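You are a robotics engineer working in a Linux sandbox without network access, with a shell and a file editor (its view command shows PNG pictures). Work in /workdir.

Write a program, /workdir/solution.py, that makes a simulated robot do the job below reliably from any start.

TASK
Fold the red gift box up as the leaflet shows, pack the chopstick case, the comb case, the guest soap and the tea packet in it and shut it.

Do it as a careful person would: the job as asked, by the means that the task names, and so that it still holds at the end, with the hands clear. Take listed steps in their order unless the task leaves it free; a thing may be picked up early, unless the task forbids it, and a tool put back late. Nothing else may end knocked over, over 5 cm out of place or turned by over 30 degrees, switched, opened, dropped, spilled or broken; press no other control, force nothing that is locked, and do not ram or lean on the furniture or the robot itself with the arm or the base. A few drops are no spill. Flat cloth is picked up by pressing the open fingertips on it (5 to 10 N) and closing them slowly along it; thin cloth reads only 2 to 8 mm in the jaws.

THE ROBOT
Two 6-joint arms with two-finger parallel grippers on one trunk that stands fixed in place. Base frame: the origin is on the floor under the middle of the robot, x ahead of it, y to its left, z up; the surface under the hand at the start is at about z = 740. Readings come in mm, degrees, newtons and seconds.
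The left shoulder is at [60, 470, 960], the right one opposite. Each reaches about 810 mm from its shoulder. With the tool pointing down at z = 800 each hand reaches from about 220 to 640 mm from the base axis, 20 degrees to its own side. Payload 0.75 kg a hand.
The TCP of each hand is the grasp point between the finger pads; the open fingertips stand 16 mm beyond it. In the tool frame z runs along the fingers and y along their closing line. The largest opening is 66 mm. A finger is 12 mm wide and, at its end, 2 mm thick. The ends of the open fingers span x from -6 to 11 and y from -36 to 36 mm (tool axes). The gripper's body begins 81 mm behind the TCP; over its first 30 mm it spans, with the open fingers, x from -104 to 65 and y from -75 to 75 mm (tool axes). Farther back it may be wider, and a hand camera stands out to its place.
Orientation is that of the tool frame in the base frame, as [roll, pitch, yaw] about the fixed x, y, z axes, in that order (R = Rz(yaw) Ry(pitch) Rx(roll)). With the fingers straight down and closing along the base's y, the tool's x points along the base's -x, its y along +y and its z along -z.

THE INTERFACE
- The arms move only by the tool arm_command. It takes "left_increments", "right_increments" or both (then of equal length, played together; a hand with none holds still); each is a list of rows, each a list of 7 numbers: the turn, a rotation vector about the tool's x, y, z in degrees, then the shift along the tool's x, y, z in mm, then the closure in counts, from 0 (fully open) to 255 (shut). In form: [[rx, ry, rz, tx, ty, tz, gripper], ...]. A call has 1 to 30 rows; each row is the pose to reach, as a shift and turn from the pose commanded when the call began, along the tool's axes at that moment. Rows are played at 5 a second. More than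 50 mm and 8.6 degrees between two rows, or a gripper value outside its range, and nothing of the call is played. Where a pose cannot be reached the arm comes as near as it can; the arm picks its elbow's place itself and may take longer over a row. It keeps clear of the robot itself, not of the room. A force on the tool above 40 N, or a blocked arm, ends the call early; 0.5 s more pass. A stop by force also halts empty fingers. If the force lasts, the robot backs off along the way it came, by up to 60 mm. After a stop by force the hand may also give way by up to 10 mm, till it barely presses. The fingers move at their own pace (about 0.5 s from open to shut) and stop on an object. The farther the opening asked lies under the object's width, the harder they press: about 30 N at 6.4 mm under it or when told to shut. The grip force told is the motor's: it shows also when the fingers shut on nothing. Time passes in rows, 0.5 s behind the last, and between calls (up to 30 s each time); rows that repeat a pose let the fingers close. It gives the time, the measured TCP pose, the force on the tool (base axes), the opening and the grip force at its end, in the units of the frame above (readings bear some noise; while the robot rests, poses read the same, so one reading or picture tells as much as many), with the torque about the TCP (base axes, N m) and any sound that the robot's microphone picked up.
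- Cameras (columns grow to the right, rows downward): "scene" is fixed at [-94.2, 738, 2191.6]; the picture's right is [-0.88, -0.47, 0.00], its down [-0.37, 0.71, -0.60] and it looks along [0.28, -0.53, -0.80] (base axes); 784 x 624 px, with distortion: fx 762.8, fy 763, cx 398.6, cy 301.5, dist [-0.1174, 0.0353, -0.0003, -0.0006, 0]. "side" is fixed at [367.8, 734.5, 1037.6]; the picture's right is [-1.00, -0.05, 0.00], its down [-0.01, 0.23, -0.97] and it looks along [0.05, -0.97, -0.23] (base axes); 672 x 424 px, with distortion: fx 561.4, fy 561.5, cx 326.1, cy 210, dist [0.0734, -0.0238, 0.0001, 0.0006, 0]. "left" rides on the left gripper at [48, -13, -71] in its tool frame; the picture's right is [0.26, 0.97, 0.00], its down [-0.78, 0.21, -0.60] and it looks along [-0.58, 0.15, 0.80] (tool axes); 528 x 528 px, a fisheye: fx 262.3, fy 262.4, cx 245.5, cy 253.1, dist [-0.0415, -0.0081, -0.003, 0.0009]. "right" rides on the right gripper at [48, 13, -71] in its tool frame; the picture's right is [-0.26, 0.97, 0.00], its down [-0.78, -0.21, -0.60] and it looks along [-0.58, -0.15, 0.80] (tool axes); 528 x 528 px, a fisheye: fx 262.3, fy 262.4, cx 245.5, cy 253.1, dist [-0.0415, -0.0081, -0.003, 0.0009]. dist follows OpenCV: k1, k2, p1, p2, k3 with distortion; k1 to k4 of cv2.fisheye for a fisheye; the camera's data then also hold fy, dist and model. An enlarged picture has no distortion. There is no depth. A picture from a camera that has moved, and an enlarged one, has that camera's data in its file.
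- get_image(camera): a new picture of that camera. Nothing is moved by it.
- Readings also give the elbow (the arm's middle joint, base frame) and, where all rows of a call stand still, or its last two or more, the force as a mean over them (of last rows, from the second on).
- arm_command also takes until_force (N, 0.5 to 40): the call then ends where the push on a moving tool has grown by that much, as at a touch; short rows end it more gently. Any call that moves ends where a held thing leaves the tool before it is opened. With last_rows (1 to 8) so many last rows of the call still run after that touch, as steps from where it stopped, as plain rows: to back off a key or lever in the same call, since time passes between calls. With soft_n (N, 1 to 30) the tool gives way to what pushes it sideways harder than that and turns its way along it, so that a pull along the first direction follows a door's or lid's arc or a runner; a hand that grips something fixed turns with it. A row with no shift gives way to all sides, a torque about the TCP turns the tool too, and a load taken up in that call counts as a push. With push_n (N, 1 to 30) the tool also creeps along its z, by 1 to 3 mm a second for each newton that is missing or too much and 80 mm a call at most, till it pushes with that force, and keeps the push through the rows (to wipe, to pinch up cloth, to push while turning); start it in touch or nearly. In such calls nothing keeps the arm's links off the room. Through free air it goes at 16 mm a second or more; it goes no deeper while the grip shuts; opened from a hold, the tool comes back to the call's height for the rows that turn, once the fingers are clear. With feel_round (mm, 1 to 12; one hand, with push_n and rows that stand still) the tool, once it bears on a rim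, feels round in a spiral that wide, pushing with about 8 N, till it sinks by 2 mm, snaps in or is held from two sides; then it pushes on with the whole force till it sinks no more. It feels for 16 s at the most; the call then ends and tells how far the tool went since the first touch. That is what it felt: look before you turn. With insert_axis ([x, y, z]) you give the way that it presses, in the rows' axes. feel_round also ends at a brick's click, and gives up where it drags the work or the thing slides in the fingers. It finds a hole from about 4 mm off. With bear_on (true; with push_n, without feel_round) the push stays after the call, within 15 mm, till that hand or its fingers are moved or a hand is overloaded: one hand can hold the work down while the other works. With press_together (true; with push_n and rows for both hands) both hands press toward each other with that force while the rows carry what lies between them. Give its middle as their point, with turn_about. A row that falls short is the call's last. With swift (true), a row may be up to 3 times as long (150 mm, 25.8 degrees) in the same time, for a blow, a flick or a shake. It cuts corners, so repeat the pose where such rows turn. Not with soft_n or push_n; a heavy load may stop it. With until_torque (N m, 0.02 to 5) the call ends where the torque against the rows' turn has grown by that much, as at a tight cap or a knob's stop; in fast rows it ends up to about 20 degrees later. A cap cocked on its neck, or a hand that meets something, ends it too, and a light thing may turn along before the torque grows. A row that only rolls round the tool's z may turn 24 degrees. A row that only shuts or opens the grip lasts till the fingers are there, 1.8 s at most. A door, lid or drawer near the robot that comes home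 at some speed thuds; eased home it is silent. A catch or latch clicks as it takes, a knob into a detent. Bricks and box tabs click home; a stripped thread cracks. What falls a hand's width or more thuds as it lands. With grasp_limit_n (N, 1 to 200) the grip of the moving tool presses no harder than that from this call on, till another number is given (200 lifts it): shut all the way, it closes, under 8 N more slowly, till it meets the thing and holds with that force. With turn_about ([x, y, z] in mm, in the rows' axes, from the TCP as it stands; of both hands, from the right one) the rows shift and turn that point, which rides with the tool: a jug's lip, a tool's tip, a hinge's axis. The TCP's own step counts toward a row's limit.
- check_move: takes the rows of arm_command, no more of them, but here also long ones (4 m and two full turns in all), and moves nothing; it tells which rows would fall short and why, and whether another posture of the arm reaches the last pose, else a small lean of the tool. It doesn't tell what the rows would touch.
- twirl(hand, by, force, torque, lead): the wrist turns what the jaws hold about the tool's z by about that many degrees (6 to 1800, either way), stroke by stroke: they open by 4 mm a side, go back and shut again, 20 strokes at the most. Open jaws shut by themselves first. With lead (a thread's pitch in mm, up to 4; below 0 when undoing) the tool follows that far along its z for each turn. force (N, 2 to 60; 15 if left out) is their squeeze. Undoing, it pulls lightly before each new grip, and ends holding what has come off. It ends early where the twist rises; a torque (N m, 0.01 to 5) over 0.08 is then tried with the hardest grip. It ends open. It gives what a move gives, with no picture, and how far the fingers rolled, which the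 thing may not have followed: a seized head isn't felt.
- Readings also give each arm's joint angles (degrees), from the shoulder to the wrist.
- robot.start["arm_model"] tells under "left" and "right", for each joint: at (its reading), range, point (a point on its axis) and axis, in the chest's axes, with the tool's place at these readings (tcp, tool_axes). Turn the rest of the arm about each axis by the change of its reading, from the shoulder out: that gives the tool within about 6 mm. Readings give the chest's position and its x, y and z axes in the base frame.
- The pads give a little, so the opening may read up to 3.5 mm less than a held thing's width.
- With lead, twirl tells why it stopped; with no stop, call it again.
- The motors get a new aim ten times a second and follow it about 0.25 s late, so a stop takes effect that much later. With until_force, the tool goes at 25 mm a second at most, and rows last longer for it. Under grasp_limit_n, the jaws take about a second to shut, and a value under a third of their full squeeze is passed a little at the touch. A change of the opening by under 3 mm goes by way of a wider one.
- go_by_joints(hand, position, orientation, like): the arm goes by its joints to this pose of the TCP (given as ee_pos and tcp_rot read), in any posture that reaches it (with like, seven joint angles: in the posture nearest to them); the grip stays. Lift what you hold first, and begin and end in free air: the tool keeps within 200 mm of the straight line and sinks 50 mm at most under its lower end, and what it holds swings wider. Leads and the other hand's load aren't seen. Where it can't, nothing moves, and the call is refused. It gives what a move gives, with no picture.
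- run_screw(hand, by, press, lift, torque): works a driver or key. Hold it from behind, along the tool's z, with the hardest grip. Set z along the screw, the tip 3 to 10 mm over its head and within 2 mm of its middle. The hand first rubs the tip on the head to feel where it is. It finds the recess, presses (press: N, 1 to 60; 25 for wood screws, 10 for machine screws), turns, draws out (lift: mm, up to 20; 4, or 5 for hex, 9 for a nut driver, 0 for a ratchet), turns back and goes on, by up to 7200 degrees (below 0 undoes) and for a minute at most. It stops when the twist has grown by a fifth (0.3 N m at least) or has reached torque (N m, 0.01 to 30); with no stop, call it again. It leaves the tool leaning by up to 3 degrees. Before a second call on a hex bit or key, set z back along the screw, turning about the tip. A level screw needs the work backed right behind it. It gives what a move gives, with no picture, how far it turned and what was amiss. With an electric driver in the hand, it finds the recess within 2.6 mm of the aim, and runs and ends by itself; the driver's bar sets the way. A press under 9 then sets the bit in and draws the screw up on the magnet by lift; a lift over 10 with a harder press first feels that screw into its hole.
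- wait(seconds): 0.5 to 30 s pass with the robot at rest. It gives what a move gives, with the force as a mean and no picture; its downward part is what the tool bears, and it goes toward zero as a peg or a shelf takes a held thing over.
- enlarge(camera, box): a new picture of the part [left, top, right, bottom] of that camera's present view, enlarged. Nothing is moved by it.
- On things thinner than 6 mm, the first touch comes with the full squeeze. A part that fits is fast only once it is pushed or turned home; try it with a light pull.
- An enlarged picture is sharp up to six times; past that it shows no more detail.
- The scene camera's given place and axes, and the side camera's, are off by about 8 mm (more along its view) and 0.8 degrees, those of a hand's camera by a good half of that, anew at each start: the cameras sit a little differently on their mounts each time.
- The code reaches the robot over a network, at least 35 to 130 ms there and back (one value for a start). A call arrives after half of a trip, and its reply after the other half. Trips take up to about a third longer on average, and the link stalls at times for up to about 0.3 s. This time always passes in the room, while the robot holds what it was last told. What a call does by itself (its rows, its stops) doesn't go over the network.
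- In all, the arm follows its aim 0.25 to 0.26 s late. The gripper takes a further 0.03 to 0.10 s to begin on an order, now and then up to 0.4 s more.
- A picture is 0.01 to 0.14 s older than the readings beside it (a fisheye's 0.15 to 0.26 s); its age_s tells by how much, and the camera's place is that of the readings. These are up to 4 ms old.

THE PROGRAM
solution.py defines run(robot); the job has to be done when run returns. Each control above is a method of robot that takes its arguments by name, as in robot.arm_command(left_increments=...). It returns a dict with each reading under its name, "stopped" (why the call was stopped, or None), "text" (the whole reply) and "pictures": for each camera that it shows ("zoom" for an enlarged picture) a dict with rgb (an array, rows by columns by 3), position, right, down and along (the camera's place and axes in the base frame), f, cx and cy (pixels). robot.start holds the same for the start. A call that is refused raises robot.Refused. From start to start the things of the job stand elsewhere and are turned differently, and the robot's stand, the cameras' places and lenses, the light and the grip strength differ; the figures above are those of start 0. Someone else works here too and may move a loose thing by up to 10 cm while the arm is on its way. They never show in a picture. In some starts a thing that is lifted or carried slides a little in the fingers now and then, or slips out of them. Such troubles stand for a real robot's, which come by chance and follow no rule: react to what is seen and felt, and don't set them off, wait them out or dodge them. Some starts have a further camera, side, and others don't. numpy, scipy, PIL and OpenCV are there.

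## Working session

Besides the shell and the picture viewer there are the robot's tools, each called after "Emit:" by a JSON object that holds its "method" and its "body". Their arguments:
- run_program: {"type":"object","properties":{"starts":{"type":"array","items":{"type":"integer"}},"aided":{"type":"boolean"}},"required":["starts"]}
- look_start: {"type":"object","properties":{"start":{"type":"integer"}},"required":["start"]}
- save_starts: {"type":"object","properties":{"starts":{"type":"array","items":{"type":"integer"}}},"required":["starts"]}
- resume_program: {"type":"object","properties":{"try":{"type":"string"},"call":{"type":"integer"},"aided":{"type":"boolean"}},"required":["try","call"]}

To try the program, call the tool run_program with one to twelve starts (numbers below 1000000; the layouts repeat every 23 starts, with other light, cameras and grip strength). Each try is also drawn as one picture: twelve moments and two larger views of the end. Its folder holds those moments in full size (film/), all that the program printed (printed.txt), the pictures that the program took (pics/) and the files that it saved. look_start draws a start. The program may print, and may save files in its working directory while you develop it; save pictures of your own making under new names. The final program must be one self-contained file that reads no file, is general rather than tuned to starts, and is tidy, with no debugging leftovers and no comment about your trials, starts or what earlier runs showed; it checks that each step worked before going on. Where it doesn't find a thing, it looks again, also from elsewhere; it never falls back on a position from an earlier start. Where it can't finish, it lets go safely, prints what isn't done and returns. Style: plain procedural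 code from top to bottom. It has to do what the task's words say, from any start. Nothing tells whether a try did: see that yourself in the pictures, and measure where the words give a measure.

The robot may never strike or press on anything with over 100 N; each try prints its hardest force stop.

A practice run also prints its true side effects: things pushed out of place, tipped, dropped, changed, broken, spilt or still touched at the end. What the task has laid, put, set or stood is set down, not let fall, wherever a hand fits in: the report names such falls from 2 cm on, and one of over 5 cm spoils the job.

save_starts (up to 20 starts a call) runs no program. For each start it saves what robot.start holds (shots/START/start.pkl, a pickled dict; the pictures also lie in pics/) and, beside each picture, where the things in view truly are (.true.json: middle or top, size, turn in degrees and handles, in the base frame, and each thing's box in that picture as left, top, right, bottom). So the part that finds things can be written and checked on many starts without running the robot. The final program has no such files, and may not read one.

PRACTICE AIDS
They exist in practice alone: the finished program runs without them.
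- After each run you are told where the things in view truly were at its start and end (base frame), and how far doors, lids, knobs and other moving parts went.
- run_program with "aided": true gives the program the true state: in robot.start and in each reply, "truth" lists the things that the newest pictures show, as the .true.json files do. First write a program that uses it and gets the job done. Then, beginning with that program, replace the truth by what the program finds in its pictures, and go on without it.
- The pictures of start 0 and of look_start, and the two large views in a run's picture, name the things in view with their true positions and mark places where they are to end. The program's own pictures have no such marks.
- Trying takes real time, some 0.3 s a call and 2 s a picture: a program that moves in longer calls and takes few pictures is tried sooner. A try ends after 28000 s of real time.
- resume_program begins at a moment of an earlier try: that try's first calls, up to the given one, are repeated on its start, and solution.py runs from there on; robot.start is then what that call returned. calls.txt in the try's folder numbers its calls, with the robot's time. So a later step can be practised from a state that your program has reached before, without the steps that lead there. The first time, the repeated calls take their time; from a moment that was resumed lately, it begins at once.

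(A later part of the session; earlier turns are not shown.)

```bash
cd /workdir && cat src/b_arm.py src/c_model.py
```

```text
# ---------------------------------------------------------------- moving the arms

STATE = {}
ARM = {}
OPEN, SHUT = 0, 255
GIVE = vec(0.15, 0.16, 0.13, 0.6, 0.35, 1.0)


def counts(gap):
    """The gripper's closure for an opening in mm."""
    return int(round(255 * (1 - gap / 66)))


def begin(robot):
    STATE.update(robot=robot, reply=robot.start, clicks=0, carrying=None)
    STATE['scene error'] = np.zeros(6)
    for hand in SIDE:
        ARM[hand] = dict(offset=np.zeros(6), shift=np.zeros(3), mount=np.zeros(6), grip=OPEN,
                         band=vec(0.15, 0.82, 0.45, 0.27, 0.28, 0.3), sag=vec(0, 0.16, 0.11, 0.3, 0.3, 0),
                         heading=np.zeros(6), push=np.zeros(3), rests=[], adrift=False)
        ARM[hand]['aim'] = ARM[hand]['sent'] = read_joints(hand)


def read_joints(hand):
    reply, s = STATE['reply'], -SIDE[hand]
    coarse = np.array(reply[hand + '_joint angles'], float)[[0, 1, 3, 4, 5, 6]] * vec(s, 1, 1, s, 1, s)
    R = Rotation.from_euler('xyz', reply[hand + '_tcp_rot'], degrees=True).as_matrix()
    fine = solve_joints(hand, np.array(reply[hand + '_ee_pos'], float), R, coarse)
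    return coarse if fine is None else np.clip(fine, coarse - 0.06, coarse + 0.06)


def tip_at(hand, q):
    """True place and axes of the fingertips for the joint readings q."""
    p, R = chain(hand, q + ARM[hand]['offset'])[:2]
    return p + R @ TIP + ARM[hand]['shift'], R


def tip(hand):
    return tip_at(hand, read_joints(hand))


def aim(hand):
    return tip_at(hand, ARM[hand]['aim'])


def joints_for(hand, p, R, near=None):
    """Joint readings at which the fingertips truly have that pose; None if there are none."""
    arm = ARM[hand]
    near = vec(0, 0, 90, 0, 60, 0) if near is None else near + arm['offset']
    q = solve_joints(hand, p - R @ TIP - arm['shift'], R, near)
    if q is None:
        return None
    q = q - arm['offset']
    return q if np.all((q > LIMITS[:, 0] + 2) & (q < LIMITS[:, 1] - 1.5)) else None


def ease(hand, p, R):
    """How far the joints stay from where the arm works badly, in degrees; below zero the pose is no good."""
    q = joints_for(hand, p, R)
    return -99 if q is None else min(q[2] - 35, q[4] - 22, 122 - q[4], 64 - q[1], 165 - abs(q[5]))


def jump(hand, p, R):
    """Go by the joints, which also makes the commanded pose known."""
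    q = solve_joints(hand, p, R, vec(0, 0, 90, 0, 60, 0))
    angles = Rotation.from_matrix(R).as_euler('xyz', degrees=True)
    STATE['reply'] = STATE['robot'].go_by_joints(hand=hand, position=p.tolist(), orientation=angles.tolist(),
                                                 like=STATE['reply'][hand + '_joint angles'])
    ARM[hand].update(sent=q, aim=read_joints(hand), heading=np.zeros(6), adrift=False)


def regain(hand):
    """In free air, make the commanded pose known again if a stop has changed it."""
    if ARM[hand]['adrift']:
        jump(hand, *chain(hand, ARM[hand]['sent'])[:2])


def plan(hand, poses, speed, count=None):
    """Joint rows along straight pieces through the poses (place, axes), at speed mm/s."""
    q = ARM[hand]['aim']
    p, R = tip_at(hand, q)
    knots, times = [(p, R)], [0.0]
    for p1, R1 in poses:
        R1 = R if R1 is None else R1
        seconds = max(np.linalg.norm(p1 - p) / min(speed, 150),
                      np.linalg.norm(turn_vector(R1 @ R.T)) / min(30, 0.6 * speed))
        p, R = np.asarray(p1, float), R1
        knots.append((p, R))
        times.append(times[-1] + seconds + 1e-6)
    rows = []
    for t in np.linspace(0, times[-1], (count or int(np.ceil(times[-1] * 5))) + 1)[1:]:
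        k = min(np.searchsorted(times, t) - 1, len(times) - 2)
        (p0, R0), (p1, R1) = knots[k], knots[k + 1]
        s = (t - times[k]) / (times[k + 1] - times[k])
        q = joints_for(hand, p0 + s * (p1 - p0), turn(s * turn_vector(R1 @ R0.T)) @ R0, q)
        if q is None:
            raise Failed('the %s hand cannot reach %s' % (hand, np.round(p1)))
        rows.append(q)
    return rows


def split_long_rows(commands):
    result = {hand: [] for hand in commands}
    last = {hand: np.r_[ARM[hand]['sent'], rows[0][6]] for hand, rows in commands.items()}
    for row in zip(*commands.values()):
        pieces = 1
        for hand, q in zip(commands, row):
            (p0, R0), (p1, R1) = chain(hand, last[hand][:6])[:2], chain(hand, q[:6])[:2]
            size = max(np.linalg.norm(p1 - p0) / 46, np.linalg.norm(turn_vector(R1 @ R0.T)) / 8)
            pieces = max(pieces, int(np.ceil(size)))
        for hand, q in zip(commands, row):
            result[hand].extend(np.linspace(last[hand], q, pieces + 1)[1:])
            last[hand] = q
    return result


def closures(start, end, count):
    """Closures for count rows, in even steps that are large enough for the fingers to take directly."""
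    steps = int(np.clip(abs(end - start) // 13, 1, count))
    return start + (end - start) * np.ceil(np.linspace(0, steps, count + 1)[1:] - 1e-6) / steps


def play(rows, grips=None, pushes=None, gradual=False, **options):
    """Play joint rows {hand: rows}, each joint led by its friction and held up against its sag."""
    count = max(len(r) for r in rows.values())
    commands = {}
    for hand, qs in rows.items():
        arm, commands[hand] = ARM[hand], []
        grip = (grips or {}).get(hand, arm['grip'])
        jaws, arm['grip'] = closures(arm['grip'] if gradual else grip, grip, count), grip
        forces = np.linspace(arm['push'], (pushes or {}).get(hand, arm['push']), count + 1)[1:]
        for q, arm['push'], jaw in zip(list(qs) + [qs[-1]] * (count - len(qs)), forces, jaws):
            p, R, points, axes = chain(hand, q)
            load = np.cross(axes, p + R @ TIP - points) @ arm['push'] / 1000
            arm['heading'] = np.clip(arm['heading'] + (q - arm['aim']) / 0.04, -1, 1)
            arm['aim'] = q
            lead = arm['heading'] * arm['band'] - arm['sag'] * gravity_torque(hand, q) + GIVE * load
            commands[hand].append(np.r_[q + lead, jaw])
    send(commands, **options)


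def send(commands, **options):
    """Send rows of joint angles and closures {hand: rows} as the robot's increments."""
    commands = split_long_rows(commands)
    for first in range(0, len(next(iter(commands.values()))), 30):
        increments = {}
        for hand, rows in commands.items():
            p0, R0 = chain(hand, ARM[hand]['sent'])[:2]
            increments[hand + '_increments'] = []
            for row in rows[first:first + 30]:
                p, R = chain(hand, row[:6])[:2]
                increments[hand + '_increments'].append(
                    [*turn_vector(R0.T @ R).tolist(), *(R0.T @ (p - p0)).tolist(), int(round(row[6]))])
                ARM[hand]['sent'] = row[:6]
        reply = STATE['reply'] = STATE['robot'].arm_command(**increments, **options)
        STATE['clicks'] += sum(line.count('click') for line in reply['text'].splitlines() if 'heard' in line)
        if reply['stopped']:
            go_on(commands, first, reply['stopped'])
            return


def go_on(commands, first, reason):
    """A stop resets both hands' commands. Card slipping from the jaws is no reason not to play the remaining rows."""
    wanted = {hand: np.r_[ARM[hand]['sent'], ARM[hand]['grip']] for hand in SIDE}
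    for hand in SIDE:
        q = read_joints(hand)
        ARM[hand].update(sent=q - ARM[hand]['sag'] * gravity_torque(hand, q), adrift=True)
    row = re.search(r'row (\d+)', reason)
    if 'left the tool' not in reason or not row or STATE['carrying']:
        for hand in commands:
            ARM[hand].update(aim=read_joints(hand), heading=np.zeros(6), push=np.zeros(3))
        raise Stopped(reason)
    rest_of = {hand: rows[min(first + int(row[1]), len(rows) - 1):] for hand, rows in commands.items()}
    count = len(next(iter(rest_of.values())))
    send({hand: rest_of.get(hand, [wanted[hand]] * count) for hand in SIDE})


def move(hand, poses, speed=120, grip=None, push=None, gradual=False):
    play({hand: plan(hand, poses, speed)}, None if grip is None else {hand: grip},
         None if push is None else {hand: push}, gradual)


def follow(hand, poses, speed):
    """Lead the fingertips through the poses against a load, making up each time for the lag that shows."""
    for p, R in poses:
        lag = aim(hand)[0] - tip(hand)[0]
        move(hand, [(p + lag * min(1, 16 / (np.linalg.norm(lag) + 1e-9)), R)], speed)
        rep('follow', hand, *STATE.get('watch', ()))  #dev


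def even_rows(hand, poses):
    """Joint rows from here through the poses with all joints turning evenly; None if one is out of reach."""
    rows = [ARM[hand]['aim']]
    for p, R in poses:
        q = joints_for(hand, p, R)
        if q is None:
            return None
        count = max(np.abs(q - rows[-1]).max() / 7.5, np.linalg.norm(p - tip_at(hand, rows[-1])[0]) / 30)
        rows.extend([*np.linspace(rows[-1], q, int(count) + 2)[1:], q])
    return rows


def swing(hand, p, R, grip):
    """Go to a pose high over the table, turning the wrist as far as that takes."""
    rows = even_rows(hand, [(p, R)])
    if rows is None:
        raise Failed('the %s hand cannot reach %s' % (hand, np.round(p)))
    play({hand: rows[1:]}, {hand: grip})


def move_both(paths, speed=120, grips=None):
    play({hand: plan(hand, poses, speed) for hand, poses in paths.items()}, grips)


def move_together(paths, speed):
    """Both hands set out and arrive at the same time."""
    count = max(len(plan(hand, poses, speed)) for hand, poses in paths.items())
    play({hand: plan(hand, poses, speed, count) for hand, poses in paths.items()})


def set_grip(hand, grip, **options):
    play({hand: [ARM[hand]['aim']] * 2}, {hand: grip}, **options)


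def push(hand, force):
    """Lean on what the hand touches with this force, without going anywhere."""
    play({hand: [ARM[hand]['aim']] * 3}, None, {hand: force})


def withdraw(hand, distance, speed=120, grip=None):
    """Draw the hand back along its fingers."""
    p, R = aim(hand)
    move(hand, [(p - distance * R[:, 2], R)], speed, grip, np.zeros(3))


def note_rest(hand):
    """Learn the joints' friction and sag from where the arm has come to rest in free air."""
    arm, q = ARM[hand], read_joints(hand)
    arm['rests'].append((arm['sent'] - q, arm['heading'].copy(), gravity_torque(hand, q)))
    lag, heading, torque = (np.array(v) for v in zip(*arm['rests']))
    for j in (0, 1, 2, 4):
        A = np.vstack([np.stack([heading[:, j], -torque[:, j]], 1), [[0.7, 0], [0, 2.0]]])
        b = np.r_[lag[:, j], 0.7 * arm['band'][j], 2.0 * arm['sag'][j]]
        arm['band'][j], arm['sag'][j] = np.linalg.lstsq(A, b, rcond=None)[0]


def rest(seconds=0.5):
    STATE['reply'] = STATE['robot'].wait(seconds=seconds)


# ---------------------------------------------------------------- the box's shape
# Box axes: u from the front wall toward the lid, v to the left, w up; mm on the flat blank.

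CARD = 1.5


def mirrored(half):
    return half + [(u, -v) for u, v in half[::-1]]


def make_panels():
    """name: (parent, a point on the crease, the crease's axis, outline)"""
    ear = [(58, 98.5), (58, 145.8), (62.3, 150), (95.1, 150), (109.1, 125), (111.1, 98.5)]
    wing = [(114.9, 92.7), (116.4, 100.7), (119.7, 108), (126.2, 116.5), (134.7, 124.5), (146.7, 132),
            (161.2, 141.1), (200.3, 141.1), (217.8, 92.7)]
    inner = [(-50.6, 217.8), (-40.5, 217.8), (-39.5, 219.8), (-19.5, 219.8), (-18.5, 217.8)]
    panels = {
        'base': (None, (0, 0), X, mirrored([(-56, 100.5), (56, 100.5)])),
        'front': ('base', (-56, 0), Y,
                  mirrored([(-102, 0.01), (-103.5, 5.5), (-107, 9.5), (-112.6, 11), (-112.6, 98.5), (-56, 98.5)])),
        'back': ('base', (56, 0), -Y, mirrored([(56, 98.5), (113, 98.5)])),
        'lid': ('back', (113, 0), -Y, mirrored([(113, 92.7), (222, 92.7)])),
        'tuck': ('lid', (222, 0), -Y,
                 mirrored([(222, 88.1), (251.5, 88.1), (260, 86.4), (267, 81.7), (271.8, 74.5), (273.5, 66.1)]))}
    for side, s in SIDE.items():
        for name, parent, crease, outline in (
                ('front ear', 'front', 98.5, [(-u, v) for u, v in ear]),
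                ('back ear', 'back', 98.5, ear),
                ('wing', 'lid', 92.7, wing),
                ('outer', 'base', 100.5, [(-56.5, 100.5), (-56.5, 157.7), (56.5, 157.7), (56.5, 100.5)]),
                ('top', side + ' outer', 157.7, [(-53.6, 157.7), (-53.4, 162.5), (53.4, 162.5), (53.6, 157.7)]),
                ('inner', side + ' top', 162.5, [(-53.4, 162.5), *inner, *[(-u, v) for u, v in inner[::-1]], (53.4, 162.5)])):
            panels[side + ' ' + name] = (parent, (0, crease * s), X * s, [(u, v * s) for u, v in outline])
    return panels


def sample_rims(step=4.0):
    """Points along all the panels' outlines: panel number, point, outward direction, and the corner before it."""
    rows = []
    for number, panel in enumerate(PANELS.values()):
        a = np.array(panel[3], float)
        b = np.roll(a, -1, 0)
        sense = np.sign((a[:, 0] * b[:, 1] - a[:, 1] * b[:, 0]).sum())
        for p, q in zip(a, b):
            n, d = max(1, round(np.linalg.norm(q - p) / step)), unit(q - p)
            rows += [(number, [*(p + (q - p) * (k + 0.5) / n), 0], [sense * d[1], -sense * d[0], 0],
                      [*(p + (q - p) * k / n), 0]) for k in range(n)]
    return [np.array(column) for column in zip(*rows)]


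def hangs_on(name, crease):
    return name is not None and (name == crease or hangs_on(PANELS[name][0], crease))


PANELS = make_panels()
CREASES = list(PANELS)[1:]
RIM_PANEL, RIM_POINT, RIM_OUT, RIM_CORNER = sample_rims()
RIM_TURNS = np.array([[hangs_on(name, crease) for crease in CREASES] for name in PANELS])[RIM_PANEL]
BOX = dict.fromkeys(['x', 'y', 'yaw', *CREASES], 0.0)


def frames(box):
    """For each panel the turn and shift that carry its flat coordinates into the room."""
    result = {'base': (rot(Z, box['yaw']), vec(box['x'], box['y'], TABLE + CARD / 2))}
    for name, (parent, point, axis, _) in PANELS.items():
        if parent:
            (R, t), Q, p = result[parent], rot(axis, box[name]), vec(*point, 0)
            result[name] = (R @ Q, t + R @ (p - Q @ p))
    return result


def rim_frames(box):
    R, t = (np.array(column) for column in zip(*frames(box).values()))
    return R[RIM_PANEL], t[RIM_PANEL]


def card_points(box):
    """Points spread over all the panels."""
    R, t = rim_frames(box)
    middles = np.array([(*np.mean(panel[3], 0), 0) for panel in PANELS.values()])[RIM_PANEL]
    return np.vstack([(np.einsum('nij,nj->ni', R, middles + scale * (RIM_POINT - middles)) + t)[::step]
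                      for scale, step in ((1, 2), (0.75, 5), (0.5, 7), (0.25, 11))])


def box_place():
    return vec(BOX['x'], BOX['y'], BOX['yaw'])


def at(u, v, w):
    """The room's point at box coordinates u, v and height w over the table."""
    return vec(BOX['x'], BOX['y'], TABLE) + rot(Z, BOX['yaw']) @ vec(u, v, w)


def in_box(p):
    return rot(Z, -BOX['yaw']) @ (p - vec(BOX['x'], BOX['y'], TABLE))


def lean(azimuth, tilt, spin):
    """tool(), with the directions counted from the box's u."""
    return tool(azimuth + BOX['yaw'], tilt, spin + BOX['yaw'])


def on_panel(name, u, v, w, angle=None):
    """The room's point at a panel's flat coordinates, with its crease at that angle."""
    R, t = frames(BOX if angle is None else dict(BOX, **{name: angle}))[name]
    return R @ vec(u, v, w) + t


def on_wall(end, angle, r, v, off):
    """The point r up the back (end 1) or front wall (end -1) at that angle, off its outer face."""
    c, s = np.cos(np.radians(angle)), np.sin(np.radians(angle))
    return at(end * (56 + r * c + off * s), v, CARD / 2 + r * s - off * c)
```

```bash
cd /workdir && cat src/f_things.py src/g_air.py src/g_hold.py && cat build.py
```

```text
# ---------------------------------------------------------------- the things on the table

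# name: length, width, height
ITEMS = {'guest soap': (62, 40, 18), 'tea packet': (58, 42, 18), 'comb case': (85, 36, 16),
         'chopstick case': (140, 26, 17)}
# name: x, y, yaw of each that lies on the table
LYING = {}


def colours(picture):
    """Masks of the pixels that look like the bare table and like each of the things to pack."""
    if 'colours' not in picture:
        f = np.log(cv2.GaussianBlur(picture['rgb'].astype(np.float32), (0, 0), 0.8) + 3)
        f = np.stack([f[..., 1], f[..., 0] - f[..., 1], f[..., 2] - f[..., 1]], -1)
        table = top_view(picture, f, 0)[10:150:2, 40:340:2].reshape(-1, 3)
        table = table[table[:, 0] > np.percentile(table[table[:, 0] > 0, 0], 90) - 0.3]
        light, red, blue = np.moveaxis(f - np.median(table, axis=0), -1, 0)
        slope = cv2.morphologyEx(light, cv2.MORPH_GRADIENT, np.ones((3, 3)))
        uneven, rimmed = (cv2.morphologyEx(np.uint8(slope > least), cv2.MORPH_CLOSE, np.ones((size, size)))
                          for least, size in ((0.07, 9), (0.15, 25 if picture['camera'] in SIDE else 1)))
        may_be_glare = cv2.erode(rimmed, np.ones((5, 5))) > 0
        masks = {'table': (light > -0.6) & (np.abs(red) < 0.1) & (np.abs(blue) < 0.12) & ~may_be_glare,
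                 'bare': (light > -0.6) & (np.abs(red) < 0.07) & (np.abs(blue) < 0.055) & (uneven == 0),
                 'guest soap': (red > 0.14) & (blue > 0.08) & (blue > 0.25 * red),
                 'tea packet': (blue < -0.5) & (red < 0.55) & (light > -1),
                 'comb case': (red < -0.3) & (blue < 0.1),
                 'chopstick case': (np.abs(red) < 0.4) & ((light < -0.8) | ((blue > 0.12) & (red < 0.05))),
                 'card': (red > 0.55) & (np.abs(blue) < 0.4)}
        seen = ~ARM[picture['camera']]['blind'] if picture['camera'] in SIDE else True
        picture['colours'] = {name: np.float32(mask & seen) for name, mask in masks.items()}
    return picture['colours']


def footprint(name, place=(0, 0, 0), margin=0):
    """The corners of a lying thing's outline."""
    half = vec(*ITEMS[name][:2]) / 2 + margin
    return vec((1, 1), (-1, 1), (-1, -1), (1, -1)) * half @ rot(Z, place[2])[:2, :2].T + place[:2]


def cover(name, pictures, place):
    """How many pixels of a thing's colour, and how many of the table's or the card's, it would cover at a place."""
    corners = np.vstack([np.c_[footprint(name, place), [TABLE + z] * 4] for z in (0, ITEMS[name][2])])
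    total = np.zeros(3)
    for picture in pictures:
        hull = cv2.convexHull(np.float32(project(picture, corners)))[:, 0]
        low, high = np.int32(np.clip([hull.min(0), hull.max(0) + 2], 0, picture['rgb'].shape[1::-1]))
        if np.all(high > low):
            mask = np.zeros((high - low)[::-1], np.uint8)
            cv2.fillConvexPoly(mask, np.int32(16 * (hull - low)), 1, shift=4)
            total += [(colours(picture)[n][low[1]:high[1], low[0]:high[0]] * mask).sum() for n in (name, 'table', 'card')]
    return total


def find_item(name, pictures, near=None, strict=True):
    """Where a thing lies, as x, y, yaw, searched for everywhere or near a place; None if it does not show."""
    shown, bare = (np.sum([top_view(p, sum(colours(p)[n] for n in names), ITEMS[name][2] / 2) for p in pictures], 0)
                   for names in ([name], ['table', 'card']))
    allowed = (GRID[..., 0] > 230) & (near is None or np.linalg.norm(GRID[..., :2] - near[:2], axis=2) < 150)
    score, *place = best_place((shown - bare) / (shown + bare + 0.2), [(-1, footprint(name, margin=9)), (1, footprint(name))],
                               range(0, 180, 10), allowed)
    place = vec(*place)
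    for step in (4, 4, 2, 2, 1, 1, 0.5):
        for axis in np.eye(3):
            place = max((place + k * step * axis for k in (0, -1, 1)), key=lambda option: cover(name, pictures, option) @ (1, -1, -1))
    pixels = cover(name, pictures, place)
    found_item(name, pictures, score, pixels[0] / (pixels.sum() + 1), place)  #dev
    least = 0.2 if not strict else 0.38 if name == 'chopstick case' else 0.56
    return place if score > least and pixels[0] > pixels[1:].sum() else None


def note_moves(pictures):
    """Where the pictures show the bare table in a thing's place, find where it has got to."""
    for name, place in LYING.items():
        own, table, _ = cover(name, pictures, place)
        found = find_item(name, pictures, place, strict=False) if table > own + 300 else None
        if found is not None:
            LYING[name] = found


def survey(pictures):
    """Find what stands on the table: the space above which no picture shows the bare table or the blank."""
    heights = np.arange(8, 230, 12)
    points = GRID[12::2, ::2, None] + heights[:, None] * Z
    bare, seen = np.zeros(points.shape[:3]), np.zeros(points.shape[:3])
    R, t = rim_frames(BOX)
    for picture in pictures:
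        blank = silhouette(picture, np.einsum('nij,nj->ni', R, RIM_CORNER) + t, picture['pose'], 1)
        free = np.maximum(colours(picture)['bare'], cv2.dilate(colours(picture)['card'] * blank, np.ones((9, 9))))
        visible = np.float32(~ARM[picture['camera']]['blind']) if picture['camera'] in SIDE else np.ones_like(free)
        pixels = project(picture, points.reshape(len(points), -1, 3)).astype(np.float32)
        for total, values in ((bare, free), (seen, visible)):
            total += cv2.remap(values, pixels[..., 0], pixels[..., 1], cv2.INTER_NEAREST).reshape(total.shape)
    solid = np.logical_and.accumulate(bare <= 0.15 * seen, axis=2)
    for name, place in LYING.items():
        solid[distance_to(name, place, points[:, :, 0]) < np.where(solid[:, :, 4], 9, 20)] = False
    STATE['solid'] = points[solid & ~binary_erosion(solid, border_value=1)]


def distance_to(name, place, points):
    """How far points lie from a lying thing, seen from above."""
    local = (points[..., :2] - place[:2]) @ rot(Z, place[2])[:2, :2]
    return np.linalg.norm(np.maximum(np.abs(local) - vec(*ITEMS[name][:2]) / 2, 0), axis=-1)


# ---------------------------------------------------------------- finding a way through the air

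# blocks that make up a hand: from and to along the tool's x, along its y, and behind the fingertips
HAND_PARTS = [(-23, 17, -76, 76, 88, 118), (-33, 27, -36, 36, 118, 235), (15, 62, -26, 26, 85, 112),
              (-113, -20, -23, 23, 115, 160)]
HAND_CORNERS = vec((0, -33, 0), (0, 33, 0), *[(x, y, -d) for part in HAND_PARTS
                                              for x, y, d in itertools.product(part[:2], part[2:4], part[4:])])
# the plate that carries the arms, and the wall along the table's right side
FIXTURES = vec(*[(x, y, z) for x, z in ((183, 790), (183, 811), (183, 832), (160, 832), (135, 832))
                 for y in range(-600, 601, 12)],
               *itertools.product(range(150, 751, 15), [-624], range(745, 1100, 15)))


def room(p, R, gap, points):
    """How far a hand, with what it carries, stays from the points; below zero they lie within it."""
    points = points[np.linalg.norm(points - (p - 100 * R[:, 2]), axis=1) < 190]
    x, y, d = ((points - p) @ R * (1, 1, -1)).T
    y, wide, thick = np.abs(y), np.interp(d, (0, 46, 66, 88), (5, 22, 28, 22)), np.interp(d, (0, 46, 66), (1.5, 22, 27))
    parts = [(-wide, wide, gap / 2, gap / 2 + thick, 0, 88), *HAND_PARTS]
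    if STATE['carrying']:
        half = ITEMS[STATE['carrying']][0] / 2 + 12
        parts.append((-half, half, -gap / 2, gap / 2, -12, 15))
    least = 40
    for x0, x1, y0, y1, d0, d1 in parts:
        beyond = np.maximum([x0 - x, y0 - y, d0 - d], [x - x1, y - y1, d - d1])
        least = (np.linalg.norm(np.maximum(beyond, 0), axis=0) + np.minimum(beyond.max(0), 0)).min(initial=least)
    return least


def loose_things(but=None):
    """Points on the raised parts of the box and on the lying things."""
    points = [card_points(BOX)]
    for name, place in LYING.items():
        if name != but:
            corners = np.c_[footprint(name, place), [TABLE + ITEMS[name][2]] * 4]
            points.append(np.linspace(corners, np.roll(corners, 1, 0), 12).reshape(-1, 3))
    points = np.vstack(points)
    return points[points[:, 2] > TABLE + 5]


def travel(hand, p, R, grip=None):
    """Go through the air to a pose, by the plainest of several ways that keeps well clear of everything."""
    grip = ARM[hand]['grip'] if grip is None else grip
    other, other_axes = aim(OTHER[hand])
    points = np.vstack([loose_things(STATE['carrying']), STATE['solid'], FIXTURES, other + HAND_CORNERS @ other_axes.T])
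    beside = vec(380, BOX['y'] + 260 * SIDE[hand], TABLE + 170)

    def ways_out(p, R):
        back, aside = p - 70 * R[:, 2], 120 * SIDE[hand] * Y
        low, high = (np.maximum(p, (TABLE + height) * Z) * Z + p * (1, 1, 0) for height in (130, 260))
        return [[(q, R) for q in places]
                for places in ([], [back], [low], [back, back + aside], [low, low + aside], [low, beside], [high])]

    def lack(rows):
        poses = [tip_at(hand, q) for q in rows]
        gaps = np.linspace(STATE['reply'][hand + '_finger_gap'], 66 * (1 - grip / 255), len(rows))
        rooms = vec(*[min(room(p, R, gaps[0] if STATE['carrying'] else gap, points), p[2] + (HAND_CORNERS @ R[2]).min() - TABLE)
                      for (p, R), gap in zip(poses, gaps)])
        gone = np.cumsum(vec(4, 4, 4, 2, 2, 1) @ np.abs(np.diff(rows, axis=0, prepend=rows[:1])).T)
        return (np.minimum(25, np.minimum(rooms[0] + 0.15 * gone, rooms[-1] + 0.15 * (gone[-1] - gone))) - rooms).max()

    ways = [even_rows(hand, out + into[::-1] + [(p, R)]) for out in ways_out(*aim(hand)) for into in ways_out(p, R)]
    best, least = None, np.inf
    for rows in sorted(filter(None, ways), key=len):
        missing = lack(rows)
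        if missing < least - 1:
            best, least = rows, missing
        if least < 5:
            break
    travelled(hand, p, least, best)  #dev
    if best is None:
        raise Failed('the %s hand cannot reach %s' % (hand, np.round(p)))
    play({hand: best[1:]}, {hand: grip}, gradual=True)


def look(hand, *loose):
    """Find the box anew, with the angles of its loose creases; where it does not show, from farther off."""
    for offset in ((0, 0, 0), (-70, 30, 40), (70, 30, 40)):
        p, R = vantage_pose(hand)
        travel(hand, p + vec(1, SIDE[hand], 1) * offset, R, OPEN)
        regain(hand)
        rest()
        pictures = [zoom(at(30, 0, 50), 270), take(hand)]
        if locate(pictures, loose):
            note_moves(pictures)
            return
    raise Failed('the box is not to be seen in the shape it should have')


def get_clear(hand):
    """After a stop, let go and draw the hand back, while the other takes up its hold again."""
    STATE['carrying'] = None
    if ARM[OTHER[hand]]['push'].any():
        push(OTHER[hand], ARM[OTHER[hand]]['push'])
    ARM[hand].update(aim=read_joints(hand), push=np.zeros(3))
    set_grip(hand, counts(min(66, STATE['reply'][hand + '_finger_gap'] + 12)), grasp_limit_n=200)
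    withdraw(hand, 60, 60)


# ---------------------------------------------------------------- holding, sliding and lifting the card

def way(u, v, w=0):
    """The room's direction for a direction in box axes."""
    return rot(Z, BOX['yaw']) @ vec(u, v, w)


def press(spots, force, grip=SHUT):
    """Set the fingertips on the card, {hand: (u, v, axes)}, and press with that force."""
    for hand, (u, v, R) in spots.items():
        travel(hand, at(u, v, 30), R, grip)
    move_both({hand: [(at(u, v, CARD + drop(R) - 0.5), R)] for hand, (u, v, R) in spots.items()}, 40)
    play({hand: [ARM[hand]['aim']] * 3 for hand in spots}, None, dict.fromkeys(spots, -force * Z))


def slide_path(goal):
    """Places of the blank from here to the goal; it comes away from the leaflet before it has turned far."""
    places = np.linspace(box_place(), goal, 6)
    places[:, 0] = np.minimum(places[:, 0], np.interp(range(6), (0, 2), places[[0, -1], 0]))
    return places


def slide_spot(hand, places):
    """Where and how a hand can press on the blank in all those places: u, v, axes."""
    s = SIDE[hand]
    spots = [(20 - 10 * s, s * v, tool(110 * s, tilt + 5 * s, -20 * s)) for tilt in (5, 17, 30) for v in (130, 160, 190)]
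    return max(spots, key=lambda spot: min(4, *[ease(hand, vec(x, y, TABLE) + rot(Z, yaw) @ vec(*spot[:2], 0), spot[2])
                                                for x, y, yaw in places]))


def slide_box(goal):
    """Draw the card over the table under both hands' fingertips."""
    places = slide_path(goal)
    press({hand: slide_spot(hand, places) for hand in SIDE}, 5)
    spots = {hand: in_box(tip(hand)[0]) * vec(1, 1, 0) for hand in SIDE}
    paths = {hand: [vec(x, y, aim(hand)[0][2]) + rot(Z, yaw) @ spots[hand] for x, y, yaw in places[1:]] for hand in SIDE}
    drags = {}
    for hand in SIDE:
        ahead = unit(paths[hand][-1] - aim(hand)[0])
        force = 11 - 5 * ahead @ unit(aim(hand)[0] - vec(60, 470 * SIDE[hand], TABLE))
        drags[hand] = force * (0.5 * ahead - Z)
    play({hand: [ARM[hand]['aim']] for hand in SIDE}, None, drags)
    move_together({hand: [(p, None) for p in paths[hand]] for hand in SIDE}, 40)
    move_together({hand: [(aim(hand)[0] + (paths[hand][-1] - tip(hand)[0]) * vec(1, 1, 0), None)] for hand in SIDE}, 25)
    left, right = tip('left')[0], tip('right')[0]
    line, was = left - right, spots['left'] - spots['right']
    yaw = np.degrees(np.arctan2(was[0], was[1]) - np.arctan2(line[0], line[1]))
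    centre = (left + right - rot(Z, yaw) @ (spots['left'] + spots['right'])) / 2
    BOX.update(x=centre[0], y=centre[1], yaw=yaw)
    let_go('left', 'right')


def let_go(*hands, height=40):
    """Take the push off without drawing the card along, and lift the hands."""
    for hand in hands:
        ARM[hand]['aim'] = read_joints(hand)
    play({hand: plan(hand, [(tip(hand)[0] + 2 * Z, None)], 10, 2) for hand in hands}, None, dict.fromkeys(hands, np.zeros(3)))
    move_both({hand: [(aim(hand)[0] + height * Z, None)] for hand in hands})
import sys,glob
parts=[open(f).read() for f in sorted(glob.glob('/workdir/src/*.py'))]
if len(sys.argv)>1:
    parts.append(open('/workdir/dev/devtools.py').read())
    parts.append('RESUME=%r\n'%(sys.argv[2] if len(sys.argv)>2 else None))
    parts.append('SKIP=%r\n'%(sys.argv[2].split('cp_')[1][:-4] if len(sys.argv)>2 else None))
    parts.append(open(sys.argv[1]).read())
open('/workdir/solution.py','w').write(''.join(parts))
open('/workdir/dev/lib.py','w').write(''.join(l for f in sorted(glob.glob('/workdir/src/*.py')) for l in open(f) if not l.rstrip().endswith('#dev')))
compile(''.join(parts),'solution.py','exec')
```

```bash
cd /workdir && cat src/d_cam.py; ls dev runs | head -150
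```

```text
# ---------------------------------------------------------------- cameras

FIXED = np.full(6, 1e-3)
CELL = 3
GRID = np.stack(np.meshgrid(np.arange(200.0, 780, CELL), np.arange(-680.0, 460, CELL), TABLE, indexing='ij'), -1)[:, :, 0]


def camera_pose(picture):
    u, _, vt = np.linalg.svd(np.stack([picture['right'], picture['down'], picture['along']], 1))
    return u @ vt, np.array(picture['position'], float)


def project(picture, points, pose=None):
    R, t = pose or picture['pose']
    c = (np.asarray(points, float) - t) @ R
    x, y, z = c[..., 0], c[..., 1], c[..., 2]
    k = picture.get('dist')
    if picture.get('model') == 'fisheye':
        r = np.hypot(x, y) + 1e-9
        angle = np.arctan2(r, z)
        a2 = np.minimum(angle, 1.5) ** 2
        s = angle * (1 + a2 * (k[0] + a2 * (k[1] + a2 * (k[2] + a2 * k[3])))) / r
        a, b = x * s, y * s
    else:
        a, b = x / np.maximum(z, 1e-3), y / np.maximum(z, 1e-3)
        if picture.get('model') == 'radial':
            r2 = np.minimum(a * a + b * b, 1.5)
            s = 1 + r2 * (k[0] + r2 * (k[1] + r2 * k[4]))
            a, b = (a * s + 2 * k[2] * a * b + k[3] * (r2 + 2 * a * a),
                    b * s + k[2] * (r2 + 2 * b * b) + 2 * k[3] * a * b)
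    return np.stack([picture['f'] * a + picture['cx'], picture.get('fy', picture['f']) * b + picture['cy']], -1)


def hand_camera(hand, q):
    """True pose of a hand's camera at the joint readings q."""
    s, mount = SIDE[hand], ARM[hand]['mount']
    p, R = tip_at(hand, q)
    axes = np.array([[0.2559 * s, -0.7757, -0.5769], [0.9667, 0.2054 * s, 0.1525 * s], [0, -0.5968, 0.8024]])
    return R @ turn(mount[3:]) @ axes, p + R @ (vec(48, -13 * s, -70.5) + mount[:3] - TIP)


def take(camera):
    picture = STATE['robot'].get_image(camera=camera)['pictures'][camera]
    return with_pose(picture, camera)


def with_pose(picture, camera):
    """Add the camera's true pose to a picture, as far as it is known."""
    picture['camera'] = camera
    if camera in SIDE:
        picture['joints'] = read_joints(camera)
        picture['pose'] = hand_camera(camera, picture['joints'])
    else:
        picture['pose'] = corrected(camera_pose(picture), STATE['scene error'])
    return picture


def corrected(pose, error):
    return turn(error[3:]) @ pose[0], pose[1] + error[:3]


def zoom(centre, half):
    """An enlarged picture of the scene camera, reaching half mm to each side of a point."""
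    scene = with_pose(dict(STATE['robot'].start['pictures']['scene']), 'scene')
    size = vec(*scene['rgb'].shape[1::-1])
    reach = np.minimum(size * half * scene['f'] / np.linalg.norm(centre - scene['pose'][1]) / size[1], size / 2)
    middle = np.clip(project(scene, centre), reach, size - reach)
    box = np.r_[middle - reach, middle + reach].astype(int).tolist()
    return with_pose(STATE['robot'].enlarge(camera='scene', box=box)['pictures']['zoom'], 'scene')


def card_maps(picture):
    """How red each pixel is, and its green value, in which card and table differ most."""
    if 'red' not in picture:
        f = cv2.GaussianBlur(picture['rgb'].astype(np.float32), (0, 0), 0.6) + 2
        picture['red'], picture['green'] = (f[..., 0] - np.maximum(f[..., 1], f[..., 2])) / f[..., 0], f[..., 1]
    return picture['red'], picture['green']


def find_edges(picture, pixels, normals, reach):
    """Offset along each normal to the nearest step from card to something bright, and whether there is one."""
    red, green = card_maps(picture)
    s = np.arange(-reach - 3, reach + 3.01, 0.5)
    c = pixels[:, None, :] + s[None, :, None] * normals[:, None, :]
    r, g = (map_coordinates(m, [c[..., 1], c[..., 0]], order=1) for m in (red, green))
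    middle, g0, g1 = (g[:, :-12] + g[:, 12:]) / 2, g[:, 6:-6], g[:, 7:-5]
    step = (r[:, :-12] > 0.42) & (r[:, 12:] < 0.25) & (g[:, 12:] > 1.6 * g[:, :-12]) & (g0 <= middle) & (g1 > middle)
    offsets = s[6:-6] + 0.5 * (middle - g0) / np.maximum(g1 - g0, 1e-3)
    best = np.arange(len(pixels)), np.argmin(np.where(step, np.abs(offsets), 1e9), 1)
    return offsets[best], step[best]


def card_evidence(picture):
    """1 where card shows, -1 where something bright shows, 0 where dark things may hide either."""
    if 'evidence' not in picture:
        red, green = card_maps(picture)
        evidence = (red > 0.38).astype(np.float32) - ((red < 0.25) & (green > 0.5 * np.percentile(green, 90)))
        picture['evidence'] = cv2.blur(evidence, (3, 3))
    return picture['evidence']


def silhouette(picture, corners, pose, scale):
    """The mask of the box in a picture of that scale."""
    mask = np.zeros(np.ceil(scale * vec(*picture['rgb'].shape[:2])).astype(int), np.uint8)
    pixels = np.int32(np.clip(project(picture, corners, pose) * scale, -2000, 2000) * 16)
    for ring in np.split(pixels, np.flatnonzero(np.diff(RIM_PANEL)) + 1):
        cv2.fillPoly(mask, [ring], 1, shift=4)
    return mask


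def unpack(pictures, x):
    """A state is the box's values followed by six errors for each picture's camera."""
    return dict(zip(BOX, x)), [corrected(p['pose'], e) for p, e in zip(pictures, x[len(BOX):].reshape(-1, 6))]


def covered(pictures, x):
    """The area of card, less that of bright things, that the box covers in this state; mm2 across the views."""
    box, poses = unpack(pictures, x)
    R, t = rim_frames(box)
    corners, total = np.einsum('nij,nj->ni', R, RIM_CORNER) + t, 0
    for picture, pose in zip(pictures, poses):
        mask = silhouette(picture, corners, pose, 0.5)
        pixel = 2 * np.linalg.norm(picture['pose'][1] - at(0, 0, 0)) / picture['f']
        total += pixel ** 2 * cv2.mean(card_evidence(picture)[::2, ::2], mask)[0] * cv2.countNonZero(mask)
    return total


def search(pictures, x0, spread):
    """Vary the state's uncertain values one by one till the box covers the card best."""
    def score(x):
        return covered(pictures, x) - 40 * np.log1p(((x - x0) / spread) ** 2).sum()

    x, best = x0, score(x0)
    for size, trials in ((1, (-3, -2, -1, 1, 2, 3)), (0.5, (-1, 1)), (0.25, (-1, 1)), (0.12, (-1, 1))):
        for _ in range(4):
            before = best
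            for i in np.flatnonzero(size * spread >= np.where(spread > 3, 1, 99)):
                options = [x + k * size * spread[i] * np.eye(len(x))[i] for k in trials]
                value, option = max(((score(option), option) for option in options), key=lambda pair: pair[0])
                if value > best:
                    x, best = option, value
            if best < before + 30:
                break
    return x


def edge_equations(picture, box, pose, reach):
    """How far the box's silhouette lies from the card's edges, and how that changes with the box and the camera."""
    R, t = rim_frames(box)
    points, outward, corners = (np.einsum('nij,nj->ni', R, a) for a in (RIM_POINT, RIM_OUT, RIM_CORNER))
    points, face = points + t, R[:, :, 2]
    pixels = project(picture, points, pose)
    slope = np.stack([project(picture, points + e, pose) - pixels for e in np.eye(3)], 2)
    along = np.einsum('nij,nj->ni', slope, np.cross(face, outward))
    normals = np.stack([along[:, 1], -along[:, 0]], 1) / (np.linalg.norm(along, axis=1)[:, None] + 1e-9)
    normals *= np.sign(np.einsum('ni,nij,nj->n', normals, slope, outward))[:, None]
    g = np.einsum('ni,nij->nj', normals, slope)
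    pixels = pixels + CARD / 2 * np.abs((g * face).sum(1))[:, None] * normals
    mask, beyond = silhouette(picture, corners + t, pose, 1), pixels + 3.5 * normals
    free = np.flatnonzero(map_coordinates(mask, beyond.T[::-1], order=0, cval=1) == 0)
    offsets, found = find_edges(picture, pixels[free], normals[free], reach)
    use = free[found]
    g, points, placed = g[use], points[use], frames(box)

    def turning(axis, point):
        return np.radians(np.cross(points - point, g) @ axis)

    creases = np.stack([turning(placed[n][0] @ PANELS[n][2], placed[n][0] @ vec(*PANELS[n][1], 0) + placed[n][1])
                        for n in CREASES], 1) * RIM_TURNS[use]
    return (offsets[found], np.c_[g[:, :2], turning(Z, placed['base'][1]), creases],
            -np.c_[g, turning(np.eye(3), pose[1])])


def match(pictures, box_spread, camera_spreads):
    """Fit the box and the cameras to the pictures: the state, its covariance, and which edge points agree."""
    x0 = np.r_[list(BOX.values()), np.zeros(6 * len(pictures))]
    spread = np.concatenate([[box_spread.get(name, 1e-3) for name in BOX], *camera_spreads])
    x = search(pictures, x0, spread)
    for reach in (14, 10, 7, 5, 4, 3, 3):
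        (box, poses), rows = unpack(pictures, x), []
        for k, (picture, pose) in enumerate(zip(pictures, poses)):
            d, by_box, by_camera = edge_equations(picture, box, pose, reach)
            rows.append(np.c_[d, by_box, np.kron(np.eye(len(pictures))[k], by_camera)])
        rows, dx = np.vstack(rows), np.zeros(len(x))
        d, J = rows[:, 0], rows[:, 1:]
        for width in 0.15 * reach * vec(3, 2, 1, 1, 1):
            w = 1 / (1 + ((d - J @ dx) / width) ** 2) / (width + 0.3) ** 2
            prior = 1 / (spread ** 2 + (x + dx - x0) ** 2 / 4)
            weight = J.T @ (J * w[:, None]) + np.diag(prior)
            dx = np.linalg.solve(weight, J.T @ (w * d) - prior * (x - x0))
        x = x + dx
    return x, np.linalg.inv(weight), np.abs(d - J @ dx) < 1


def with_angle(x, name, angle):
    return np.where(np.arange(len(x)) == list(BOX).index(name), angle, x)


def rim_contrast(pictures, x, name):
    """How much the last picture's brightness changes across a panel's free edges in this state."""
    (box, poses), picture = unpack(pictures, x), pictures[-1]
    (R, t), (_, point, axis, _) = frames(box)[name], PANELS[name]
    own = (RIM_PANEL == list(PANELS).index(name)) & (np.linalg.norm(np.cross(RIM_POINT - vec(*point, 0), axis), axis=1) > 12)
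    pixels, ahead = (project(picture, (RIM_POINT[own] + k * np.cross(RIM_OUT[own], Z)) @ R.T + t, poses[-1]) for k in (0, 1))
    normals = (ahead - pixels)[:, ::-1] * (1, -1) / np.linalg.norm(ahead - pixels, axis=1)[:, None]
    light = np.log(cv2.GaussianBlur(picture['rgb'][..., 0].astype(np.float32), (0, 0), 0.7) + 3)
    inner, outer = (map_coordinates(light, (pixels + k * normals).T[::-1], order=1) for k in (-2, 2))
    return np.minimum(np.abs(inner - outer), 0.25).mean()


def locate(pictures, loose):
    """Take the box's place and the angles of the loose creases from the pictures; False if they don't show it."""
    def area(state):
        return covered(pictures, state)

    def fit_from(state):
        BOX.update(zip(BOX, state))
        return match(pictures, spread, slack)[::2]

    spread = {**dict.fromkeys(CREASES, 1.5), **dict.fromkeys(loose, 9), 'x': 8, 'y': 8, 'yaw': 3.5}
    slack = [vec(1.5, 1.5, 1.5, 0.3, 0.3, 0.3) if picture['camera'] in SIDE else FIXED for picture in pictures]
    before = np.r_[list(BOX.values()), np.zeros(6 * len(pictures))]
    x, agreed = fit_from(before)
    if agreed.sum() < 80 or agreed.mean() < 0.65:
        shifts = itertools.product(range(-110, 111, 22), range(-110, 111, 22), range(-36, 37, 12))
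        moved = max((before + np.pad(shift, (0, len(before) - 3)) for shift in shifts), key=area)
        x, agreed = max((x, agreed), fit_from(moved), key=lambda fit: fit[1].sum())
    swung = max((with_angle(x, name, angle) for name in loose for angle in range(0, 111, 10)), key=area, default=x)
    if area(swung) > area(x) + 1000:
        x, agreed = fit_from(swung)
    for name in loose:
        expected = with_angle(x, name, before[list(BOX).index(name)])
        if area(expected) > area(x) + 150:
            x = expected
        if name.endswith('ear'):
            # an ear lies within the box's outline at most angles, so its own edges have to tell
            options = [with_angle(x, name, angle) for angle in range(0, 121, 5)]
            least = max(map(area, options)) - 250
            x = max((option for option in options if area(option) > least),
                    key=lambda option: rim_contrast(pictures, option, name))
    found = agreed.sum() >= 50 and agreed.mean() >= 0.5
    for name, old, new in zip(BOX, before, x):
        BOX[name] = new if found and name in ('x', 'y', 'yaw', *loose) else old
    looked(pictures, loose, before, x, agreed)  #dev
    return found


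def top_view(picture, values, height):
    """A picture's values as they fall on the level plane at that height over the table; 0 outside the picture."""
    pixels = project(picture, GRID + height * Z).astype(np.float32)
    return cv2.remap(values.astype(np.float32), pixels[..., 0], pixels[..., 1], cv2.INTER_LINEAR)


def best_place(evidence, shapes, yaws, allowed=1):
    """Where weighted outlines [(weight, points)] lie best on a top view's evidence: (score per area, x, y, yaw)."""
    half = int(max(np.linalg.norm(points, axis=1).max() for _, points in shapes) / CELL) + 1
    places = []
    for yaw in yaws:
        template = np.zeros((2 * half + 1,) * 2, np.float32)
        for weight, points in shapes:
            cells = np.array(points) @ rot(Z, yaw)[:2, :2].T / CELL + half
            cv2.fillPoly(template, [np.int32(16 * cells[:, ::-1])], weight, shift=4)
        score = allowed * cv2.filter2D(evidence, -1, template / np.abs(template).sum(), borderType=cv2.BORDER_CONSTANT)
        cell = np.unravel_index(np.argmax(score), score.shape)
        places.append((score[cell], *GRID[cell][:2], yaw))
    return max(places)
dev:
b1.py
b2.py
b3.py
b4.py
b5.py
b6.py
b7.py
base0.py
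best.py
box.py
cam.py
conf.py
devtools.py
e1.py
e2.py
e3.py
fit_008_start5.pkl
fit_008_start9.pkl
geo.py
items.py
kin.py
lg.py
lib.py
lifts.py
m.py
mv.py
p1.py
p2.py
p3.py
p4.py
p5.py
p6.py
p7.py
pr.py
q1.py
q2.py
q3.py
q4.py
q5.py
q6.py
q7.py
q8.py
q9.py
r1.py
r2.py
rolls.py
s1.py
s2.py
s3.py
s4.py
s5.py
stiff.py
t1.py
t2.py
t3.py
t4.py
t5.py
t6.py
t7.py
tl.py
u1.py
vd.py
x1.py
x1_grasp_pitch.py
x2.py
x3.py
x4.py
x4_fork.py
x5.py
x6.py
x7.py
x8.py
x9.py
y1.py
y2.py
z1.py

runs:
003_start0
004_start0
005_start0
006_start6
007_start15
008_start5
008_start9
009_start9
010_start11
011_start11
012_start11
013_start11
014_start11
015_start11
016_start11
017_start11
018_start11
019_start11
020_start11
021_start11
022_start11
023_start9
024_start9
025_start9
026_start9
027_start9
028_start9
029_start9
030_start9
031_start9
032_start9
033_start9
034_start9
035_start9
036_start9
037_start9
038_start9
039_start9
040_start9
041_start9
042_start9
043_start9
044_start9
045_start9
046_start9
047_start17
047_start9
048_start9
049_start9
050_start9
051_start9
052_start9
053_start9
054_start9
055_start9
056_start9
057_start9
058_start9
059_start24
059_start26
059_start29
059_start33
059_start34
059_start35
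059_start37
059_start39
059_start40
059_start41
059_start44
059_start45
060_start47
```

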